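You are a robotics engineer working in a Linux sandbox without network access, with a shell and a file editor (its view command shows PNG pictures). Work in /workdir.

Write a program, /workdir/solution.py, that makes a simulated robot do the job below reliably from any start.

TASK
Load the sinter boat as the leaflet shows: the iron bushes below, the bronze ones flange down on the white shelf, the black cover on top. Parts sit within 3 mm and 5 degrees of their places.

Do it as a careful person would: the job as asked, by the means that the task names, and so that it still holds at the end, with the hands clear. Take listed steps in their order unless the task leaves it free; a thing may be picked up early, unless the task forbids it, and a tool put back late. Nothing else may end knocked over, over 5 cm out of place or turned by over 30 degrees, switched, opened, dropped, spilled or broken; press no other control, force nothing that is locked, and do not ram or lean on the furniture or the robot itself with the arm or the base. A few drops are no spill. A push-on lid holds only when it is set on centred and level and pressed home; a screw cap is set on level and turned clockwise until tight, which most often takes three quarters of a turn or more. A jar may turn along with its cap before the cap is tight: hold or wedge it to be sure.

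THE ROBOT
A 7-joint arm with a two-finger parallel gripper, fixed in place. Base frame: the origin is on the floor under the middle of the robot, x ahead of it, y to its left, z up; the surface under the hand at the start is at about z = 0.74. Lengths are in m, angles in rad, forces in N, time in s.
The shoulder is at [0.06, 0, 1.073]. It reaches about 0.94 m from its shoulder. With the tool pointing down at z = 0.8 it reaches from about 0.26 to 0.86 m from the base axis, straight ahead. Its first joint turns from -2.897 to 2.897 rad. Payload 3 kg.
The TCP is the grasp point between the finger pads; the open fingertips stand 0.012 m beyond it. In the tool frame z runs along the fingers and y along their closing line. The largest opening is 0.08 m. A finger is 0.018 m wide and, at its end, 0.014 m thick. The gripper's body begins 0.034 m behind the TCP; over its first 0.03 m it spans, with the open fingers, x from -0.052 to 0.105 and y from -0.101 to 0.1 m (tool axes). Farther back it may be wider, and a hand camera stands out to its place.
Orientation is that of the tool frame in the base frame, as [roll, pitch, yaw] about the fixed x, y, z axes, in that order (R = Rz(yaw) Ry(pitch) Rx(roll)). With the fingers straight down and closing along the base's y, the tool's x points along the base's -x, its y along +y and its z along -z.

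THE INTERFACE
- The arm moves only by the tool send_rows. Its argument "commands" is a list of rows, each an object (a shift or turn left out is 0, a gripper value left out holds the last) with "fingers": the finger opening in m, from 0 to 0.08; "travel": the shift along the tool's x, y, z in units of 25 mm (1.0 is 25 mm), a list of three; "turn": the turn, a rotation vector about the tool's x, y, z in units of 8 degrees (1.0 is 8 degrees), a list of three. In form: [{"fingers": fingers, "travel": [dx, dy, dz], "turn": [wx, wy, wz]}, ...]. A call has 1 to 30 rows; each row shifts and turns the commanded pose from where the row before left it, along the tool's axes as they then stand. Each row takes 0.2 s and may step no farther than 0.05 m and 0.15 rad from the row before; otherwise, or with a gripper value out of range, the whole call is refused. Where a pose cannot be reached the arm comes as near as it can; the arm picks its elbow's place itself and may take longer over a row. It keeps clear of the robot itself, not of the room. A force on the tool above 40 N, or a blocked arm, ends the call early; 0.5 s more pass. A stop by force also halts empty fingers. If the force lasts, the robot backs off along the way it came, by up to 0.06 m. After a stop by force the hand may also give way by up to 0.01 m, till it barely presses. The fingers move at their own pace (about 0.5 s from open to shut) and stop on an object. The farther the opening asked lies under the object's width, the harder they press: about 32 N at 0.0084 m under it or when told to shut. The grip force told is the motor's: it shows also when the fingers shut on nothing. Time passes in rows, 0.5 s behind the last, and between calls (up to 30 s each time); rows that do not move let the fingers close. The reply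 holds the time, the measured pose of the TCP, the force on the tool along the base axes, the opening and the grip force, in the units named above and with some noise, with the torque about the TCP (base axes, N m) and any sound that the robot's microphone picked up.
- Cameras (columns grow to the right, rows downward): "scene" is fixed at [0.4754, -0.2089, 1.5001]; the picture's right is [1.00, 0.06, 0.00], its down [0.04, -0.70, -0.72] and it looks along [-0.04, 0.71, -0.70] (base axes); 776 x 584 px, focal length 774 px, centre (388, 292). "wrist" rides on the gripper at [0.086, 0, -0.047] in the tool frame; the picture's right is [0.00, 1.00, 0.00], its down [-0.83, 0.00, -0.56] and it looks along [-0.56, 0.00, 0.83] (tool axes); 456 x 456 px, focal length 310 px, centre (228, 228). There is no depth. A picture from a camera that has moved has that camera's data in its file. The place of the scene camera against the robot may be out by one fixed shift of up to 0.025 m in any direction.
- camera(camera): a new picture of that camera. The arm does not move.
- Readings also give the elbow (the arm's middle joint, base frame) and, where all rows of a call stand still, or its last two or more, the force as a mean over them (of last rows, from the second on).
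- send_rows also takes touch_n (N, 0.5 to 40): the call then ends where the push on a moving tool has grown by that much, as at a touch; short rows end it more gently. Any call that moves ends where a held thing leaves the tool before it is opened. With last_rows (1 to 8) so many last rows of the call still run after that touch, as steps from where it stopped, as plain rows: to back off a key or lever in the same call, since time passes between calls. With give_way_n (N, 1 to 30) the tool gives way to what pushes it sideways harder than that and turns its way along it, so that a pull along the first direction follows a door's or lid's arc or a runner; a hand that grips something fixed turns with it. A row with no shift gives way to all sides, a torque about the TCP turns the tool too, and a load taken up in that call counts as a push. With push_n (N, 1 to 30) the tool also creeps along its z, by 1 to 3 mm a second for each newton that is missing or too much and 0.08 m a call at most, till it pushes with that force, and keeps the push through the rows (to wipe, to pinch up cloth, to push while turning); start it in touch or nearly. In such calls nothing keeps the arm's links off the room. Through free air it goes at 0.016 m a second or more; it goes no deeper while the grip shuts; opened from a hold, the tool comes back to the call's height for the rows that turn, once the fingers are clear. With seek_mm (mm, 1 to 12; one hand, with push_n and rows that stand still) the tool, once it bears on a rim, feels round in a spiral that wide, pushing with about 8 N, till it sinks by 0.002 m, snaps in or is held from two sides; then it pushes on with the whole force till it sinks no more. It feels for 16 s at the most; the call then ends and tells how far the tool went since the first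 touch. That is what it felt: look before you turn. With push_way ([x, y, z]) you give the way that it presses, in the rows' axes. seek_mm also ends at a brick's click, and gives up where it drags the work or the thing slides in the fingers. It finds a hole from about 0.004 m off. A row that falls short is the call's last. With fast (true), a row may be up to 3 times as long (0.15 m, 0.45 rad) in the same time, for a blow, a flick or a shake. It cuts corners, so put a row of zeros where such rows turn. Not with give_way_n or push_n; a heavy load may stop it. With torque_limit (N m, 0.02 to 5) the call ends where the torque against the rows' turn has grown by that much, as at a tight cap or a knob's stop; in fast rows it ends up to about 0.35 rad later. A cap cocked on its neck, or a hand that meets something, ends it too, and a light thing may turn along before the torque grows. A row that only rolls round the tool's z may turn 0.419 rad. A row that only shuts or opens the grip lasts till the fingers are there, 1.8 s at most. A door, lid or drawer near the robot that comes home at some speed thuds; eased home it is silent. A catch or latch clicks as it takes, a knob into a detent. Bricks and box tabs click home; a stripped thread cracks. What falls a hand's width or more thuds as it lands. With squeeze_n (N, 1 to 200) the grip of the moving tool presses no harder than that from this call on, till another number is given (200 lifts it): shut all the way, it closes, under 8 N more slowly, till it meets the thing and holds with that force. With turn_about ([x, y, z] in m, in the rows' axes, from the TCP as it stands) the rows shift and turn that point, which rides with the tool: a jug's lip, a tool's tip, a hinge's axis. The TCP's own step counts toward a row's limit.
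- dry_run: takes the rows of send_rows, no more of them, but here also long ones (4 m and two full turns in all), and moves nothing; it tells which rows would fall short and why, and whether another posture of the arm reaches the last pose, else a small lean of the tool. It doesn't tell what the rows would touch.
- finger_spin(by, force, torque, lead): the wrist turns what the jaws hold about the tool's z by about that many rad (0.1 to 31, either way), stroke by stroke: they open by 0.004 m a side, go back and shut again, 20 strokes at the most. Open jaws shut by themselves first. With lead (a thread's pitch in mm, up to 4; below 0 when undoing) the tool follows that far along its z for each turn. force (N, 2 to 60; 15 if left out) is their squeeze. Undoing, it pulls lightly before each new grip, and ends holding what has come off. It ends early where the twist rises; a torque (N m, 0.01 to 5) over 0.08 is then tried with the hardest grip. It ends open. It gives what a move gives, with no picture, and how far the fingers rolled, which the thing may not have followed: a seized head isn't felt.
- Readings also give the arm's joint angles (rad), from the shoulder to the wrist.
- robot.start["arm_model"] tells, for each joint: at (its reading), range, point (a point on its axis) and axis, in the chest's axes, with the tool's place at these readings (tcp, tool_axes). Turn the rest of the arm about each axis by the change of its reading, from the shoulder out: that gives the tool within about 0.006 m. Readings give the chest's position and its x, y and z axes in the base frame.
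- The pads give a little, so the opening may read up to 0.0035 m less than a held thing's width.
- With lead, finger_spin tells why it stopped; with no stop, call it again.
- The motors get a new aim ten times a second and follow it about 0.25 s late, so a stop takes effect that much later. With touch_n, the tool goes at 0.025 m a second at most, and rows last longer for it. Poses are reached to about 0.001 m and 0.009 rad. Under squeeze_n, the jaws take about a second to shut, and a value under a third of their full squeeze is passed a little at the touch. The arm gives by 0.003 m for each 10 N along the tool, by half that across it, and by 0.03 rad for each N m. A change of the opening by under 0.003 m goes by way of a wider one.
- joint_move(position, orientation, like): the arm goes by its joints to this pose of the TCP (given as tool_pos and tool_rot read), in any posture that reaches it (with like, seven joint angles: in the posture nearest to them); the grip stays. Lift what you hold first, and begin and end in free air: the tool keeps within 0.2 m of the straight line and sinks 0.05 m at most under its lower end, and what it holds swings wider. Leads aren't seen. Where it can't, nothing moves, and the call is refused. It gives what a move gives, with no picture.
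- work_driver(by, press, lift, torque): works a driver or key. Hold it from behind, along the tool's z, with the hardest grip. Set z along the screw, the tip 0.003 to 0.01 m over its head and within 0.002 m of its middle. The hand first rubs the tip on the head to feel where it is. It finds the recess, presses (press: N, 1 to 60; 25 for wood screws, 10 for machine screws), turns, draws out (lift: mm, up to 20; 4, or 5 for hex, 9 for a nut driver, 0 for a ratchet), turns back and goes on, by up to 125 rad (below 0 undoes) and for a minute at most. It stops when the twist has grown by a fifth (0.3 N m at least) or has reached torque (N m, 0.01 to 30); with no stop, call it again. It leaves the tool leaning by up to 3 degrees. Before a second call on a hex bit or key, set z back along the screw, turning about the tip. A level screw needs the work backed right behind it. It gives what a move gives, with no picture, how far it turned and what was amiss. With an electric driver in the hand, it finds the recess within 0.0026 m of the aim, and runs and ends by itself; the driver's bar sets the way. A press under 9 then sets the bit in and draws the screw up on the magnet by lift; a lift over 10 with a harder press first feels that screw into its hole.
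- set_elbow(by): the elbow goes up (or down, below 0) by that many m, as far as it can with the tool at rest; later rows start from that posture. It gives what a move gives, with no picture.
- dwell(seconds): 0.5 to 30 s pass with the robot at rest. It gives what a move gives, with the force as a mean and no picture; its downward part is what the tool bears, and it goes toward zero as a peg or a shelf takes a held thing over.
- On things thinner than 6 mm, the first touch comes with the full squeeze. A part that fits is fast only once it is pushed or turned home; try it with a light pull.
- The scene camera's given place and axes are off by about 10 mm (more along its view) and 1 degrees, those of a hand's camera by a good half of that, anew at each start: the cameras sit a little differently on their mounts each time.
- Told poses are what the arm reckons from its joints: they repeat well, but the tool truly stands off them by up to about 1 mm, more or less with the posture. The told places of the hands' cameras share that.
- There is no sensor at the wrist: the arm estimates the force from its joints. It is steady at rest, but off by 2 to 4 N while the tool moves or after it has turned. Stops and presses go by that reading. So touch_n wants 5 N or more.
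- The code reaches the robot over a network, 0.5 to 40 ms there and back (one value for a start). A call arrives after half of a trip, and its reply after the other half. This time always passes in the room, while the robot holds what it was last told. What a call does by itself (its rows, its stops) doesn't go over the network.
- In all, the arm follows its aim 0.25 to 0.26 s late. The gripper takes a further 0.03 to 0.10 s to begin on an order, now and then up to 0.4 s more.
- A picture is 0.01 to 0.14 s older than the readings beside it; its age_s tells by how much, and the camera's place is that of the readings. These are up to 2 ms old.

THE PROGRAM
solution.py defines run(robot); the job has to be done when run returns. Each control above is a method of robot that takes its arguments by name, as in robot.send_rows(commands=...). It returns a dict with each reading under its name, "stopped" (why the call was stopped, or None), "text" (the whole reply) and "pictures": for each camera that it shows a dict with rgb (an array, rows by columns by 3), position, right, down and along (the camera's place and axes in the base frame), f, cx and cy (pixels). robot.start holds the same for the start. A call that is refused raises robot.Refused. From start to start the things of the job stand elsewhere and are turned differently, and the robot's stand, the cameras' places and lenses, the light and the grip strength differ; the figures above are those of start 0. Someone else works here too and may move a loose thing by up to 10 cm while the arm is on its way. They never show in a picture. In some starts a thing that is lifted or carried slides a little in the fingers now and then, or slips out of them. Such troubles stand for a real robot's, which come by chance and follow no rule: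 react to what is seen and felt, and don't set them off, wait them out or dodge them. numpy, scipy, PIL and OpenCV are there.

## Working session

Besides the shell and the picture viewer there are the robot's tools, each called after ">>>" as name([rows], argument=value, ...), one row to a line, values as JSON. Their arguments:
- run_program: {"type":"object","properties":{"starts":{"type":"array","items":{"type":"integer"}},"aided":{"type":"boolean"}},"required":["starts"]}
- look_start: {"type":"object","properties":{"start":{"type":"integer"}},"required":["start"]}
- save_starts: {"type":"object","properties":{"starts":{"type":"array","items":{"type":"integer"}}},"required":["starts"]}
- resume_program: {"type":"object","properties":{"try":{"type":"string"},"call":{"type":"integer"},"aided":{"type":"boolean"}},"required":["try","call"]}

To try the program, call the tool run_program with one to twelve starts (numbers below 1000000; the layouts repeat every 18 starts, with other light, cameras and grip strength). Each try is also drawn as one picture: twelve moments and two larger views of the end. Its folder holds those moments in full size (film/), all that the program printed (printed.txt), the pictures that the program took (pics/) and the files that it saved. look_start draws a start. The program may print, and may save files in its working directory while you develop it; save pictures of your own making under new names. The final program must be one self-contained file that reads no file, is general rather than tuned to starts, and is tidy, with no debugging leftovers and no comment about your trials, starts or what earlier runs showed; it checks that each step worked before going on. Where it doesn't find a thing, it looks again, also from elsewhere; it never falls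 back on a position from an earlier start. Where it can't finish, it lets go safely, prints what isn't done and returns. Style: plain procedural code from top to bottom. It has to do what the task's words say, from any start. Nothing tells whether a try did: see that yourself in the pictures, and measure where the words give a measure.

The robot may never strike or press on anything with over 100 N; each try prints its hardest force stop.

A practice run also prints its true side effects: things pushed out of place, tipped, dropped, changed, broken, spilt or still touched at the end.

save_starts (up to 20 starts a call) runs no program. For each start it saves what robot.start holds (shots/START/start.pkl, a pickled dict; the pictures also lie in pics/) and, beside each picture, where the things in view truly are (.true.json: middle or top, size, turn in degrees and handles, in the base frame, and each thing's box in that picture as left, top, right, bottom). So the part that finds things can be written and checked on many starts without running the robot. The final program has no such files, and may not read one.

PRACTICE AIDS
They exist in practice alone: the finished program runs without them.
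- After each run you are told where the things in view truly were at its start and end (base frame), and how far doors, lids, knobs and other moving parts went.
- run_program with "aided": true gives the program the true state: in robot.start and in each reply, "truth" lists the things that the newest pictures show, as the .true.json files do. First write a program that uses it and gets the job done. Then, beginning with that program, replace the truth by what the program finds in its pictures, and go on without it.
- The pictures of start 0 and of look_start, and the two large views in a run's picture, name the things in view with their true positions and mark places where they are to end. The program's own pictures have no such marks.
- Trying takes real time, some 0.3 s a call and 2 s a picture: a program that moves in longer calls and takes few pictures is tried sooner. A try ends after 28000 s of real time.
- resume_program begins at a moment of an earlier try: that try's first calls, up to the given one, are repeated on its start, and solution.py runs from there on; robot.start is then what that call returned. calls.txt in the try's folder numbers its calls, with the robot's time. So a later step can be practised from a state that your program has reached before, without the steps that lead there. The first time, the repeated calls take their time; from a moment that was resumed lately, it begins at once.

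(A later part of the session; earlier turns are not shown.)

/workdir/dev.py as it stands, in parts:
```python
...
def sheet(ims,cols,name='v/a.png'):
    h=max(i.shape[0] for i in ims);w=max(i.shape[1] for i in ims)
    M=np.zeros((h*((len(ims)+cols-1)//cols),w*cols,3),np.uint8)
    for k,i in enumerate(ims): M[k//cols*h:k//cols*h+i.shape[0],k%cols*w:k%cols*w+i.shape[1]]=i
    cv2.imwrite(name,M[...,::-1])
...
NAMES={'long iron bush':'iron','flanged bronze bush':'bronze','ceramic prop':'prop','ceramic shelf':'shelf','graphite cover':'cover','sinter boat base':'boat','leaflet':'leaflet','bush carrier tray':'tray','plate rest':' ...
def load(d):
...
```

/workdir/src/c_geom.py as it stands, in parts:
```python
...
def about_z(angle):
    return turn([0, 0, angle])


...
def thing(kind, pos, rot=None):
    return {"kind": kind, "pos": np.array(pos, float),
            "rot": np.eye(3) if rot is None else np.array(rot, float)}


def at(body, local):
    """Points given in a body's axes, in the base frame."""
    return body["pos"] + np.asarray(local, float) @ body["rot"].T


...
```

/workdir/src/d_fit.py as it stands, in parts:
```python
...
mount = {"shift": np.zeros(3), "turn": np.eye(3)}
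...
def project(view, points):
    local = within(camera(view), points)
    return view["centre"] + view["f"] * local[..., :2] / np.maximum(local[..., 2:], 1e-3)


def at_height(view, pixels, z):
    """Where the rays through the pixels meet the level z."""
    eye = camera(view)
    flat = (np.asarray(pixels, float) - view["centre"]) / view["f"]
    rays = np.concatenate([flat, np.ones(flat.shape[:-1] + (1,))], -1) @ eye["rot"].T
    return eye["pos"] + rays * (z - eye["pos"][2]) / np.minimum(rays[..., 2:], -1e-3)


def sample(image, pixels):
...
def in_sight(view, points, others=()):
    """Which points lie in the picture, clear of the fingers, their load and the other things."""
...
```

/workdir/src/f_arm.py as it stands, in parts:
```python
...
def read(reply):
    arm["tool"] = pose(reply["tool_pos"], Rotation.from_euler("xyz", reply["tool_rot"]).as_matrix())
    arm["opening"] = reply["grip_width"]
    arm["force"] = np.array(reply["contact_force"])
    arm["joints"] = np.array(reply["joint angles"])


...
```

>>> run_program(starts=[0,2,3,5,6,7,8,11,13,15], aided=true)

```text
start 0: the program ran to its end; ended at 44 s after 38 calls; force stops 0; side effects: none; picture: runs/007_start0/film.png
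truly, at the start (base frame, m): long iron bush middle [0.301, 0.507, 0.754], turned 37.0 degrees; flanged bronze bush middle [0.245, 0.765, 0.757], turned -21.0 degrees; long iron bush middle [0.136, 0.719, 0.754], turned -171.0 degrees; flanged bronze bush middle [0.32, 0.807, 0.757], turned -138.0 degrees; long iron bush middle [0.042, 0.746, 0.754], turned -136.0 degrees; flanged bronze bush middle [0.228, 0.832, 0.757], turned 62.0 degrees; ceramic prop middle [0.439, 0.681, 0.77], turned 100.0 degrees; ceramic prop middle [0.638, 0.206, 0.77], turned -131.0 degrees; ceramic prop middle [0.777, 0.225, 0.77], turned -113.0 degrees; ceramic prop middle [0.365, 0.456, 0.77], turned 94.0 degrees; ceramic shelf middle [0.569, 0.616, 0.75], turned -19.0 degrees; graphite cover middle [0.687, 0.376, 0.758], turned -48.0 degrees; sinter boat base middle [0.449, 0.541, 0.76], turned -45.0 degrees
truly, at the end (base frame, m): long iron bush middle [0.301, 0.507, 0.754], turned 37.0 degrees; flanged bronze bush middle [0.245, 0.765, 0.757], turned -21.0 degrees; long iron bush middle [0.136, 0.719, 0.754], turned -171.0 degrees; flanged bronze bush middle [0.32, 0.807, 0.757], turned -138.0 degrees; long iron bush middle [0.042, 0.746, 0.754], turned -136.0 degrees; flanged bronze bush middle [0.228, 0.832, 0.757], turned 62.0 degrees; ceramic prop middle [0.439, 0.681, 0.77], turned 100.0 degrees; ceramic prop middle [0.638, 0.206, 0.77], turned -131.0 degrees; ceramic prop middle [0.777, 0.225, 0.77], turned -113.0 degrees; ceramic prop middle [0.365, 0.456, 0.77], turned 94.0 degrees; ceramic shelf middle [0.569, 0.616, 0.75], turned -19.0 degrees; graphite cover middle [0.687, 0.376, 0.758], turned -48.0 degrees; sinter boat base middle [0.449, 0.541, 0.76], turned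 -45.0 degrees; leaflet middle [0.674, 0.766, 0.873], turned -45.0 degrees; bush carrier tray middle [0.288, 0.756, 0.743], turned 41.0 degrees; plate rest middle [0.654, 0.345, 0.747], turned -48.0 degrees
real time 38 cpu 1

start 2: the program ran to its end; ended at 43 s after 38 calls; force stops 0; side effects: none; picture: runs/007_start2/film.png
truly, at the start (base frame, m): long iron bush middle [0.237, 0.747, 0.76], turned -70.0 degrees; flanged bronze bush middle [0.461, 0.54, 0.751], turned -5.0 degrees; long iron bush middle [0.527, 0.611, 0.754], turned -114.0 degrees; flanged bronze bush middle [0.282, 0.711, 0.757], turned -2.0 degrees; long iron bush middle [0.371, 0.328, 0.754], turned 34.0 degrees; flanged bronze bush middle [0.645, 0.562, 0.751], turned -76.0 degrees; ceramic prop middle [0.601, 0.271, 0.77], turned 67.0 degrees; ceramic prop middle [0.815, 0.127, 0.77], turned -111.0 degrees; ceramic prop middle [0.643, 0.297, 0.77], turned 56.0 degrees; ceramic prop middle [0.451, 0.335, 0.77], turned 114.0 degrees; ceramic shelf middle [0.73, 0.062, 0.75], turned 126.0 degrees; graphite cover middle [0.838, 0.338, 0.758], turned -50.0 degrees; sinter boat base middle [0.555, 0.435, 0.76], turned -45.0 degrees; bush carrier tray middle [0.343, 0.689, 0.743], turned 29.0 degrees
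truly, at the end (base frame, m): long iron bush middle [0.237, 0.747, 0.76], turned -70.0 degrees; flanged bronze bush middle [0.461, 0.54, 0.751], turned -5.0 degrees; long iron bush middle [0.527, 0.611, 0.754], turned -114.0 degrees; flanged bronze bush middle [0.282, 0.711, 0.757], turned -2.0 degrees; long iron bush middle [0.371, 0.328, 0.754], turned 34.0 degrees; flanged bronze bush middle [0.645, 0.562, 0.751], turned -76.0 degrees; ceramic prop middle [0.601, 0.271, 0.77], turned 67.0 degrees; ceramic prop middle [0.815, 0.127, 0.77], turned -111.0 degrees; ceramic prop middle [0.643, 0.297, 0.77], turned 56.0 degrees; ceramic prop middle [0.451, 0.335, 0.77], turned 114.0 degrees; ceramic shelf middle [0.73, 0.062, 0.75], turned 126.0 degrees; graphite cover middle [0.838, 0.338, 0.758], turned -50.0 degrees; sinter boat base middle [0.555, 0.435, 0.76], turned -45.0 degrees; leaflet middle [0.775, 0.647, 0.873], turned -43.0 degrees; plate rest middle [0.803, 0.309, 0.747], turned -50.0 degrees; bush carrier tray middle [0.343, 0.689, 0.743], turned 29.0 degrees
real time 33 cpu 1

start 3: the program ran to its end; ended at 42 s after 38 calls; force stops 0; side effects: none; picture: runs/007_start3/film.png
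truly, at the start (base frame, m): long iron bush middle [0.821, 0.131, 0.754], turned -15.0 degrees; flanged bronze bush middle [0.777, 0.269, 0.756], turned -18.0 degrees; long iron bush middle [0.67, 0.451, 0.76], turned 66.0 degrees; flanged bronze bush middle [0.503, 0.154, 0.751], turned 161.0 degrees; long iron bush middle [0.83, 0.303, 0.754], turned -157.0 degrees; flanged bronze bush middle [0.712, 0.504, 0.754], turned 32.0 degrees; ceramic prop middle [0.774, -0.056, 0.77], turned -162.0 degrees; ceramic prop middle [0.554, -0.228, 0.77], turned -120.0 degrees; ceramic prop middle [0.463, -0.038, 0.77], turned 35.0 degrees; ceramic prop middle [0.658, -0.366, 0.77], turned 42.0 degrees; ceramic shelf middle [0.705, -0.227, 0.764], turned -72.0 degrees; graphite cover middle [0.791, -0.2, 0.758], turned -72.0 degrees; sinter boat base middle [0.65, 0.065, 0.76], turned -90.0 degrees
truly, at the end (base frame, m): long iron bush middle [0.821, 0.131, 0.754], turned -15.0 degrees; flanged bronze bush middle [0.777, 0.269, 0.756], turned -18.0 degrees; long iron bush middle [0.67, 0.451, 0.76], turned 66.0 degrees; flanged bronze bush middle [0.503, 0.154, 0.751], turned 161.0 degrees; long iron bush middle [0.83, 0.303, 0.754], turned -157.0 degrees; flanged bronze bush middle [0.712, 0.504, 0.754], turned 32.0 degrees; ceramic prop middle [0.774, -0.056, 0.77], turned -162.0 degrees; ceramic prop middle [0.554, -0.228, 0.77], turned -120.0 degrees; ceramic prop middle [0.463, -0.038, 0.77], turned 35.0 degrees; ceramic shelf middle [0.705, -0.227, 0.764], turned -72.0 degrees; graphite cover middle [0.791, -0.2, 0.758], turned -72.0 degrees; sinter boat base middle [0.65, 0.065, 0.76], turned -90.0 degrees; leaflet middle [0.971, 0.092, 0.873], turned -89.0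 degrees; plate rest middle [0.748, -0.214, 0.747], turned -72.0 degrees; bush carrier tray middle [0.692, 0.37, 0.743], turned -3.0 degrees
real time 35 cpu 1

start 5: the program ran to its end; ended at 43 s after 38 calls; force stops 0; side effects: none; picture: runs/007_start5/film.png
truly, at the start (base frame, m): long iron bush middle [0.812, -0.134, 0.754], turned 116.0 degrees; flanged bronze bush middle [0.65, 0.16, 0.755], turned 70.0 degrees; long iron bush middle [0.48, 0.133, 0.754], turned 124.0 degrees; flanged bronze bush middle [0.717, 0.107, 0.751], turned 140.0 degrees; long iron bush middle [0.767, 0.034, 0.754], turned -144.0 degrees; flanged bronze bush middle [0.803, 0.148, 0.751], turned -174.0 degrees; ceramic prop middle [0.541, 0.014, 0.77], turned 86.0 degrees; ceramic prop middle [0.754, -0.042, 0.77], turned 116.0 degrees; ceramic prop middle [0.547, -0.17, 0.77], turned 33.0 degrees; ceramic prop middle [0.496, -0.424, 0.77], turned -131.0 degrees; ceramic shelf middle [0.71, -0.308, 0.764], turned -101.0 degrees; graphite cover middle [0.799, -0.326, 0.758], turned -101.0 degrees; sinter boat base middle [0.65, -0.035, 0.76], turned -90.0 degrees
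truly, at the end (base frame, m): long iron bush middle [0.812, -0.134, 0.754], turned 116.0 degrees; flanged bronze bush middle [0.65, 0.16, 0.755], turned 70.0 degrees; long iron bush middle [0.48, 0.133, 0.754], turned 124.0 degrees; flanged bronze bush middle [0.717, 0.107, 0.751], turned 140.0 degrees; long iron bush middle [0.767, 0.034, 0.754], turned -144.0 degrees; flanged bronze bush middle [0.803, 0.148, 0.751], turned -174.0 degrees; ceramic prop middle [0.541, 0.014, 0.77], turned 86.0 degrees; ceramic prop middle [0.754, -0.042, 0.77], turned 116.0 degrees; ceramic prop middle [0.547, -0.17, 0.77], turned 33.0 degrees; ceramic prop middle [0.496, -0.424, 0.77], turned -131.0 degrees; ceramic shelf middle [0.71, -0.308, 0.764], turned -101.0 degrees; graphite cover middle [0.799, -0.326, 0.758], turned -101.0 degrees; sinter boat base middle [0.65, -0.035, 0.76], turned -90.0 degrees; leaflet middle [0.965, -0.05, 0.873], turned -88.0 degrees; plate rest middle [0.754, -0.317, 0.747], turned -101.0 degrees; bush carrier tray middle [0.705, 0.285, 0.743], turned -9.0 degrees
real time 33 cpu 1

start 6: the program ran to its end; ended at 45 s after 40 calls; force stops 0; side effects: none; picture: runs/007_start6/film.png
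truly, at the start (base frame, m): long iron bush middle [0.734, 0.072, 0.754], turned -61.0 degrees; flanged bronze bush middle [0.731, -0.01, 0.751], turned 107.0 degrees; long iron bush middle [0.5, 0.034, 0.754], turned -80.0 degrees; flanged bronze bush middle [0.771, -0.081, 0.751], turned -143.0 degrees; long iron bush middle [0.532, 0.382, 0.76], turned -92.0 degrees; flanged bronze bush middle [0.603, 0.232, 0.757], turned 73.0 degrees; ceramic prop middle [0.496, 0.084, 0.77], turned -116.0 degrees; ceramic prop middle [0.677, 0.064, 0.77], turned 146.0 degrees; ceramic prop middle [0.471, -0.075, 0.77], turned -60.0 degrees; ceramic prop middle [0.792, -0.197, 0.77], turned -106.0 degrees; ceramic shelf middle [0.631, -0.307, 0.764], turned -117.0 degrees; graphite cover middle [0.711, -0.347, 0.758], turned -117.0 degrees; bush carrier tray middle [0.571, 0.286, 0.743], turned 17.0 degrees
truly, at the end (base frame, m): long iron bush middle [0.734, 0.072, 0.754], turned -61.0 degrees; flanged bronze bush middle [0.731, -0.01, 0.751], turned 107.0 degrees; long iron bush middle [0.5, 0.034, 0.754], turned -80.0 degrees; flanged bronze bush middle [0.771, -0.081, 0.751], turned -143.0 degrees; long iron bush middle [0.532, 0.382, 0.76], turned -92.0 degrees; flanged bronze bush middle [0.603, 0.232, 0.757], turned 73.0 degrees; ceramic prop middle [0.496, 0.084, 0.77], turned -116.0 degrees; ceramic prop middle [0.677, 0.064, 0.77], turned 146.0 degrees; ceramic prop middle [0.471, -0.075, 0.77], turned -60.0 degrees; ceramic prop middle [0.792, -0.197, 0.77], turned -106.0 degrees; ceramic shelf middle [0.631, -0.307, 0.764], turned -117.0 degrees; graphite cover middle [0.711, -0.347, 0.758], turned -117.0 degrees; sinter boat base middle [0.6, -0.035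, 0.76], turned -90.0 degrees; leaflet middle [0.922, -0.022, 0.873], turned -89.0 degrees; plate rest middle [0.671, -0.327, 0.747], turned -117.0 degrees; bush carrier tray middle [0.571, 0.286, 0.743], turned 17.0 degrees
real time 37 cpu 1

start 7: the program ran to its end; ended at 42 s after 38 calls; force stops 0; side effects: none; picture: runs/007_start7/film.png
truly, at the start (base frame, m): long iron bush middle [0.75, 0.032, 0.752], turned 84.0 degrees; flanged bronze bush middle [0.765, 0.3, 0.751], turned -82.0 degrees; long iron bush middle [0.451, 0.098, 0.754], turned -179.0 degrees; flanged bronze bush middle [0.831, 0.1, 0.751], turned -174.0 degrees; long iron bush middle [0.742, -0.02, 0.754], turned -120.0 degrees; flanged bronze bush middle [0.612, 0.267, 0.757], turned 81.0 degrees; ceramic prop middle [0.712, -0.083, 0.77], turned -130.0 degrees; ceramic prop middle [0.419, -0.253, 0.77], turned -14.0 degrees; ceramic prop middle [0.679, -0.587, 0.77], turned -131.0 degrees; ceramic prop middle [0.727, -0.196, 0.77], turned 126.0 degrees; ceramic shelf middle [0.543, -0.436, 0.76], turned 156.0 degrees; graphite cover middle [0.714, -0.411, 0.758], turned -105.0 degrees; bush carrier tray middle [0.645, 0.148, 0.743], turned -4.0 degrees; sinter boat base middle [0.6, -0.135, 0.76], turned -90.0 degrees
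truly, at the end (base frame, m): long iron bush middle [0.75, 0.032, 0.752], turned 84.0 degrees; long iron bush middle [0.451, 0.098, 0.754], turned -179.0 degrees; flanged bronze bush middle [0.831, 0.1, 0.751], turned -174.0 degrees; long iron bush middle [0.742, -0.02, 0.754], turned -120.0 degrees; ceramic prop middle [0.712, -0.083, 0.77], turned -130.0 degrees; ceramic prop middle [0.419, -0.253, 0.77], turned -14.0 degrees; ceramic prop middle [0.679, -0.587, 0.77], turned -131.0 degrees; ceramic prop middle [0.727, -0.196, 0.77], turned 126.0 degrees; ceramic shelf middle [0.543, -0.436, 0.76], turned 156.0 degrees; graphite cover middle [0.714, -0.411, 0.758], turned -105.0 degrees; sinter boat base middle [0.6, -0.135, 0.76], turned -90.0 degrees; leaflet middle [0.922, -0.172, 0.873], turned -88.0 degrees; plate rest middle [0.671, -0.4, 0.747], turned -105.0 degrees; bush carrier tray middle [0.645, 0.148, 0.743], turned -4.0 degrees
real time 35 cpu 1

start 8: the program ran to its end; ended at 45 s after 40 calls; force stops 0; side effects: none; picture: runs/007_start8/film.png
truly, at the start (base frame, m): long iron bush middle [0.597, 0.102, 0.754], turned -31.0 degrees; flanged bronze bush middle [0.467, 0.043, 0.751], turned -78.0 degrees; long iron bush middle [0.618, 0.34, 0.76], turned 91.0 degrees; flanged bronze bush middle [0.795, 0.116, 0.751], turned -33.0 degrees; long iron bush middle [0.79, -0.034, 0.754], turned -40.0 degrees; flanged bronze bush middle [0.713, 0.273, 0.755], turned 64.0 degrees; ceramic prop middle [0.744, 0.102, 0.77], turned -13.0 degrees; ceramic prop middle [0.791, -0.468, 0.77], turned 101.0 degrees; ceramic prop middle [0.652, -0.411, 0.77], turned 44.0 degrees; ceramic prop middle [0.436, -0.359, 0.77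], turned 9.0 degrees; ceramic shelf middle [0.721, -0.33, 0.764], turned -92.0 degrees; graphite cover middle [0.811, -0.332, 0.758], turned -92.0 degrees; bush carrier tray middle [0.618, 0.25, 0.743], turned -6.0 degrees
truly, at the end (base frame, m): long iron bush middle [0.597, 0.102, 0.754], turned -31.0 degrees; flanged bronze bush middle [0.467, 0.043, 0.751], turned -78.0 degrees; long iron bush middle [0.618, 0.34, 0.76], turned 91.0 degrees; flanged bronze bush middle [0.795, 0.116, 0.751], turned -33.0 degrees; long iron bush middle [0.79, -0.034, 0.754], turned -40.0 degrees; flanged bronze bush middle [0.713, 0.273, 0.755], turned 64.0 degrees; ceramic prop middle [0.744, 0.102, 0.77], turned -13.0 degrees; ceramic prop middle [0.791, -0.468, 0.77], turned 101.0 degrees; ceramic prop middle [0.652, -0.411, 0.77], turned 44.0 degrees; ceramic prop middle [0.436, -0.359, 0.77], turned 9.0 degrees; ceramic shelf middle [0.721, -0.33, 0.764], turned -92.0 degrees; graphite cover middle [0.811, -0.332, 0.758], turned -92.0 degrees; sinter boat base middle [0.65, -0.035, 0.76], turned -90.0 degrees; leaflet middle [0.969, -0.035, 0.873], turned -90.0 degrees; bush carrier tray middle [0.618, 0.25, 0.743], turned -6.0 degrees; plate rest middle [0.766, -0.331, 0.747], turned -92.0 degrees
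real time 39 cpu 1

start 11: the program ran to its end; ended at 41 s after 38 calls; force stops 0; side effects: none; picture: runs/007_start11/film.png
truly, at the start (base frame, m): long iron bush middle [0.746, 0.055, 0.754], turned -164.0 degrees; flanged bronze bush middle [0.746, -0.205, 0.751], turned 7.0 degrees; long iron bush middle [0.643, 0.044, 0.76], turned -54.0 degrees; flanged bronze bush middle [0.819, 0.148, 0.751], turned 146.0 degrees; long iron bush middle [0.663, -0.054, 0.76], turned -130.0 degrees; flanged bronze bush middle [0.507, -0.128, 0.751], turned -87.0 degrees; ceramic prop middle [0.725, -0.379, 0.77], turned 21.0 degrees; ceramic prop middle [0.444, -0.233, 0.77], turned -176.0 degrees; ceramic prop middle [0.697, -0.321, 0.77], turned 106.0 degrees; ceramic prop middle [0.449, -0.377, 0.77], turned -165.0 degrees; ceramic shelf middle [0.523, -0.63, 0.758], turned 144.0 degrees; graphite cover middle [0.612, -0.508, 0.758], turned -66.0 degrees; sinter boat base middle [0.6, -0.235, 0.76], turned -90.0 degrees; plate rest middle [0.571, -0.526, 0.747], turned -66.0 degrees
truly, at the end (base frame, m): long iron bush middle [0.746, 0.055, 0.754], turned -164.0 degrees; flanged bronze bush middle [0.746, -0.205, 0.751], turned 7.0 degrees; long iron bush middle [0.643, 0.044, 0.76], turned -54.0 degrees; flanged bronze bush middle [0.819, 0.148, 0.751], turned 146.0 degrees; long iron bush middle [0.663, -0.054, 0.76], turned -130.0 degrees; flanged bronze bush middle [0.507, -0.128, 0.751], turned -87.0 degrees; ceramic prop middle [0.725, -0.379, 0.77], turned 21.0 degrees; ceramic prop middle [0.444, -0.233, 0.77], turned -176.0 degrees; ceramic prop middle [0.697, -0.321, 0.77], turned 106.0 degrees; ceramic prop middle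 [0.449, -0.377, 0.77], turned -165.0 degrees; ceramic shelf middle [0.523, -0.63, 0.758], turned 144.0 degrees; graphite cover middle [0.612, -0.508, 0.758], turned -66.0 degrees; sinter boat base middle [0.6, -0.235, 0.76], turned -90.0 degrees; leaflet middle [0.915, -0.331, 0.873], turned -89.0 degrees; bush carrier tray middle [0.635, 0.045, 0.743], turned 0.0 degrees; plate rest middle [0.571, -0.526, 0.747], turned -66.0 degrees
real time 35 cpu 1

start 13: the program ran to its end; ended at 43 s after 38 calls; force stops 0; side effects: none; picture: runs/007_start13/film.png
truly, at the start (base frame, m): long iron bush middle [0.82, -0.042, 0.754], turned -137.0 degrees; flanged bronze bush middle [0.675, 0.335, 0.757], turned 86.0 degrees; long iron bush middle [0.473, 0.117, 0.754], turned -158.0 degrees; flanged bronze bush middle [0.85, 0.406, 0.751], turned 46.0 degrees; long iron bush middle [0.8, 0.077, 0.754], turned -131.0 degrees; flanged bronze bush middle [0.503, 0.176, 0.751], turned -106.0 degrees; ceramic prop middle [0.528, 0.017, 0.77], turned 112.0 degrees; ceramic prop middle [0.55, -0.197, 0.77], turned -5.0 degrees; ceramic prop middle [0.605, -0.212, 0.77], turned -62.0 degrees; ceramic prop middle [0.478, 0.011, 0.77], turned 142.0 degrees; ceramic shelf middle [0.561, -0.38, 0.75], turned 123.0 degrees; graphite cover middle [0.797, -0.216, 0.758], turned -90.0 degrees; sinter boat base middle [0.65, 0.015, 0.76], turned -90.0 degrees
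truly, at the end (base frame, m): long iron bush middle [0.82, -0.042, 0.754], turned -137.0 degrees; flanged bronze bush middle [0.675, 0.335, 0.757], turned 86.0 degrees; long iron bush middle [0.473, 0.117, 0.754], turned -158.0 degrees; long iron bush middle [0.8, 0.077, 0.754], turned -131.0 degrees; flanged bronze bush middle [0.503, 0.176, 0.751], turned -106.0 degrees; ceramic prop middle [0.528, 0.017, 0.77], turned 112.0 degrees; ceramic prop middle [0.55, -0.197, 0.77], turned -5.0 degrees; ceramic prop middle [0.605, -0.212, 0.77], turned -62.0 degrees; ceramic prop middle [0.478, 0.011, 0.77], turned 142.0 degrees; ceramic shelf middle [0.561, -0.38, 0.75], turned 123.0 degrees; graphite cover middle [0.797, -0.216, 0.758], turned -90.0 degrees; sinter boat base middle [0.65, 0.015, 0.76], turned -90.0 degrees; plate rest middle [0.752, -0.216, 0.747], turned -90.0 degrees; leaflet middle [0.963, 0.016, 0.873], turned -92.0 degrees; bush carrier tray middle [0.699, 0.312, 0.743], turned -3.0 degrees
real time 33 cpu 1

start 15: the program ran to its end; ended at 42 s after 38 calls; force stops 0; side effects: none; picture: runs/007_start15/film.png
truly, at the start (base frame, m): long iron bush middle [0.373, 0.15, 0.754], turned -5.0 degrees; flanged bronze bush middle [0.572, 0.233, 0.757], turned 147.0 degrees; long iron bush middle [0.566, 0.412, 0.754], turned 139.0 degrees; flanged bronze bush middle [0.8, 0.249, 0.751], turned 9.0 degrees; long iron bush middle [0.691, 0.221, 0.76], turned 109.0 degrees; flanged bronze bush middle [0.719, -0.032, 0.751], turned 31.0 degrees; ceramic prop middle [0.481, -0.393, 0.77], turned -90.0 degrees; ceramic prop middle [0.656, -0.218, 0.77], turned 169.0 degrees; ceramic prop middle [0.52, -0.415, 0.77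], turned -177.0 degrees; ceramic prop middle [0.907, -0.288, 0.77], turned 50.0 degrees; ceramic shelf middle [0.49, -0.007, 0.75], turned -92.0 degrees; graphite cover middle [0.728, -0.318, 0.758], turned -89.0 degrees; sinter boat base middle [0.6, -0.035, 0.76], turned -90.0 degrees; plate rest middle [0.683, -0.319, 0.747], turned -89.0 degrees
truly, at the end (base frame, m): long iron bush middle [0.373, 0.15, 0.754], turned -5.0 degrees; flanged bronze bush middle [0.572, 0.233, 0.757], turned 147.0 degrees; long iron bush middle [0.566, 0.412, 0.754], turned 139.0 degrees; flanged bronze bush middle [0.8, 0.249, 0.751], turned 9.0 degrees; long iron bush middle [0.691, 0.221, 0.76], turned 109.0 degrees; flanged bronze bush middle [0.719, -0.032, 0.751], turned 31.0 degrees; ceramic prop middle [0.481, -0.393, 0.77], turned -90.0 degrees; ceramic prop middle [0.52, -0.415, 0.77], turned -177.0 degrees; ceramic prop middle [0.907, -0.288, 0.77], turned 50.0 degrees; ceramic shelf middle [0.49, -0.007, 0.75], turned -92.0 degrees; sinter boat base middle [0.6, -0.035, 0.76], turned -90.0 degrees; leaflet middle [0.9, -0.007, 0.873], turned -88.0 degrees; bush carrier tray middle [0.631, 0.239, 0.743], turned -2.0 degrees
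real time 36 cpu 1
```

```bash
cd /workdir; cat > t2.py <<'EOF'
exec(open('dev.py').read())
cols={'iron':(0,0,255),'bronze':(255,100,0),'prop':(200,180,0),'shelf':(0,200,200),'cover':(0,0,0),'boat':(120,120,120),'tray':(255,0,255),'rest':(120,60,0),'table':(0,160,0)}
A=np.full((700,1400,3),255,np.uint8)
for d in sorted(glob.glob('runs/00[67]_start*')):
    L,V,T,_=load(d); V=V[:-6]
    mount['shift']=np.zeros(3);mount['turn']=np.eye(3)
    px=np.vstack([v['rgb'][100:340:8,::8].reshape(-1,3) for v in V]); ref=np.median(px[px[:,2]>1.2*px[:,0]],0)
    print(d,ref,[int(np.median(v['rgb'][:300,:,1])) for v in V])
    for v in V:
        lg=np.log(cv2.GaussianBlur(v['rgb'],(0,0),1)+3)-np.log(ref+3)
        F=np.dstack([lg[...,0]-lg[...,2],lg[...,1]-(lg[...,0]+lg[...,2])/2,lg.mean(-1)])
        def put(k,P):
            P=P[in_sight(v,P)]
            if len(P)==0: return
            for f in sample(F,project(v,P)):
                cv2.circle(A,(int(150+f[0]*250),int(350-f[1]*1200)),1,cols[k],-1); cv2.circle(A,(int(850+f[0]*250),int(250-f[2]*250)),1,cols[k],-1)
        for t in T:
            k=NAMES.get(t['name']); 
            if k not in cols: continue
            b=thing(k,t['centre'],about_z(np.radians(t['yaw']))); r=np.random.uniform(-1,1,(3,3))
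            if k in('iron','bronze','prop'): put(k,at(b,r*0.002))
            elif k=='rest': put(k,at(b,np.array([[0.055,0,0.006],[-0.055,0,0.006]])))
            else: put(k,at(b,r*[0.07,0.012,0]+[0,0.0 if k!='boat' else 0.025,0]))
        put('table',at_height(v,np.random.uniform(60,340,(10,2)),0.74))
for x in np.arange(-0.5,2.1,0.5):
    for o in(150,850): cv2.putText(A,'%.1f'%x,(int(o+x*250)-10,690),0,0.5,(0,0,0))
for y in np.arange(-0.2,0.3,0.1): cv2.putText(A,'%.1f'%y,(0,int(350-y*1200)),0,0.5,(0,0,0))
for y in np.arange(-1.5,1.1,0.5): cv2.putText(A,'%.1f'%y,(710,int(250-y*250)),0,0.5,(0,0,0))
sheet([A],1)
EOF
python3 t2.py
```

```text
runs/006_start1 [ 79.  95. 108.] [99, 90, 94, 94, 92, 96, 93, 79, 88, 89, 89]
runs/006_start4 [103. 128. 146.] [137, 132, 140, 127, 124, 152, 124, 115, 102, 109, 123, 118]
runs/007_start0 [123. 143. 159.] [151, 156, 157, 144, 141, 121, 129, 127, 122, 119, 131, 132, 147]
runs/007_start11 [ 77.  94. 110.] [101, 100, 89, 101, 95, 100, 82, 78, 76, 86, 89, 97, 98]
runs/007_start13 [ 80.  96. 108.] [103, 106, 102, 96, 91, 104, 98, 87, 79, 81, 88, 89, 93]
runs/007_start15 [133. 151. 169.] [164, 162, 141, 165, 155, 155, 154, 138, 142, 146, 127, 145, 140]
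runs/007_start2 [ 70.  85. 100.] [90, 84, 86, 100, 90, 89, 83, 75, 79, 79, 76, 78, 84]
runs/007_start3 [ 80.  95. 111.] [96, 101, 99, 102, 99, 99, 87, 92, 90, 82, 97, 102, 92]
runs/007_start5 [ 96. 113. 126.] [129, 107, 115, 122, 116, 123, 111, 111, 101, 104, 102, 104, 111]
runs/007_start6 [ 92. 108. 118.] [113, 111, 97, 107, 114, 124, 106, 112, 105, 108, 102, 103, 112, 99]
runs/007_start7 [ 90. 103. 115.] [108, 110, 96, 105, 115, 109, 100, 88, 82, 95, 91, 106, 101]
runs/007_start8 [ 94. 111. 120.] [112, 122, 108, 110, 122, 115, 108, 109, 85, 86, 103, 102, 110, 108]
```

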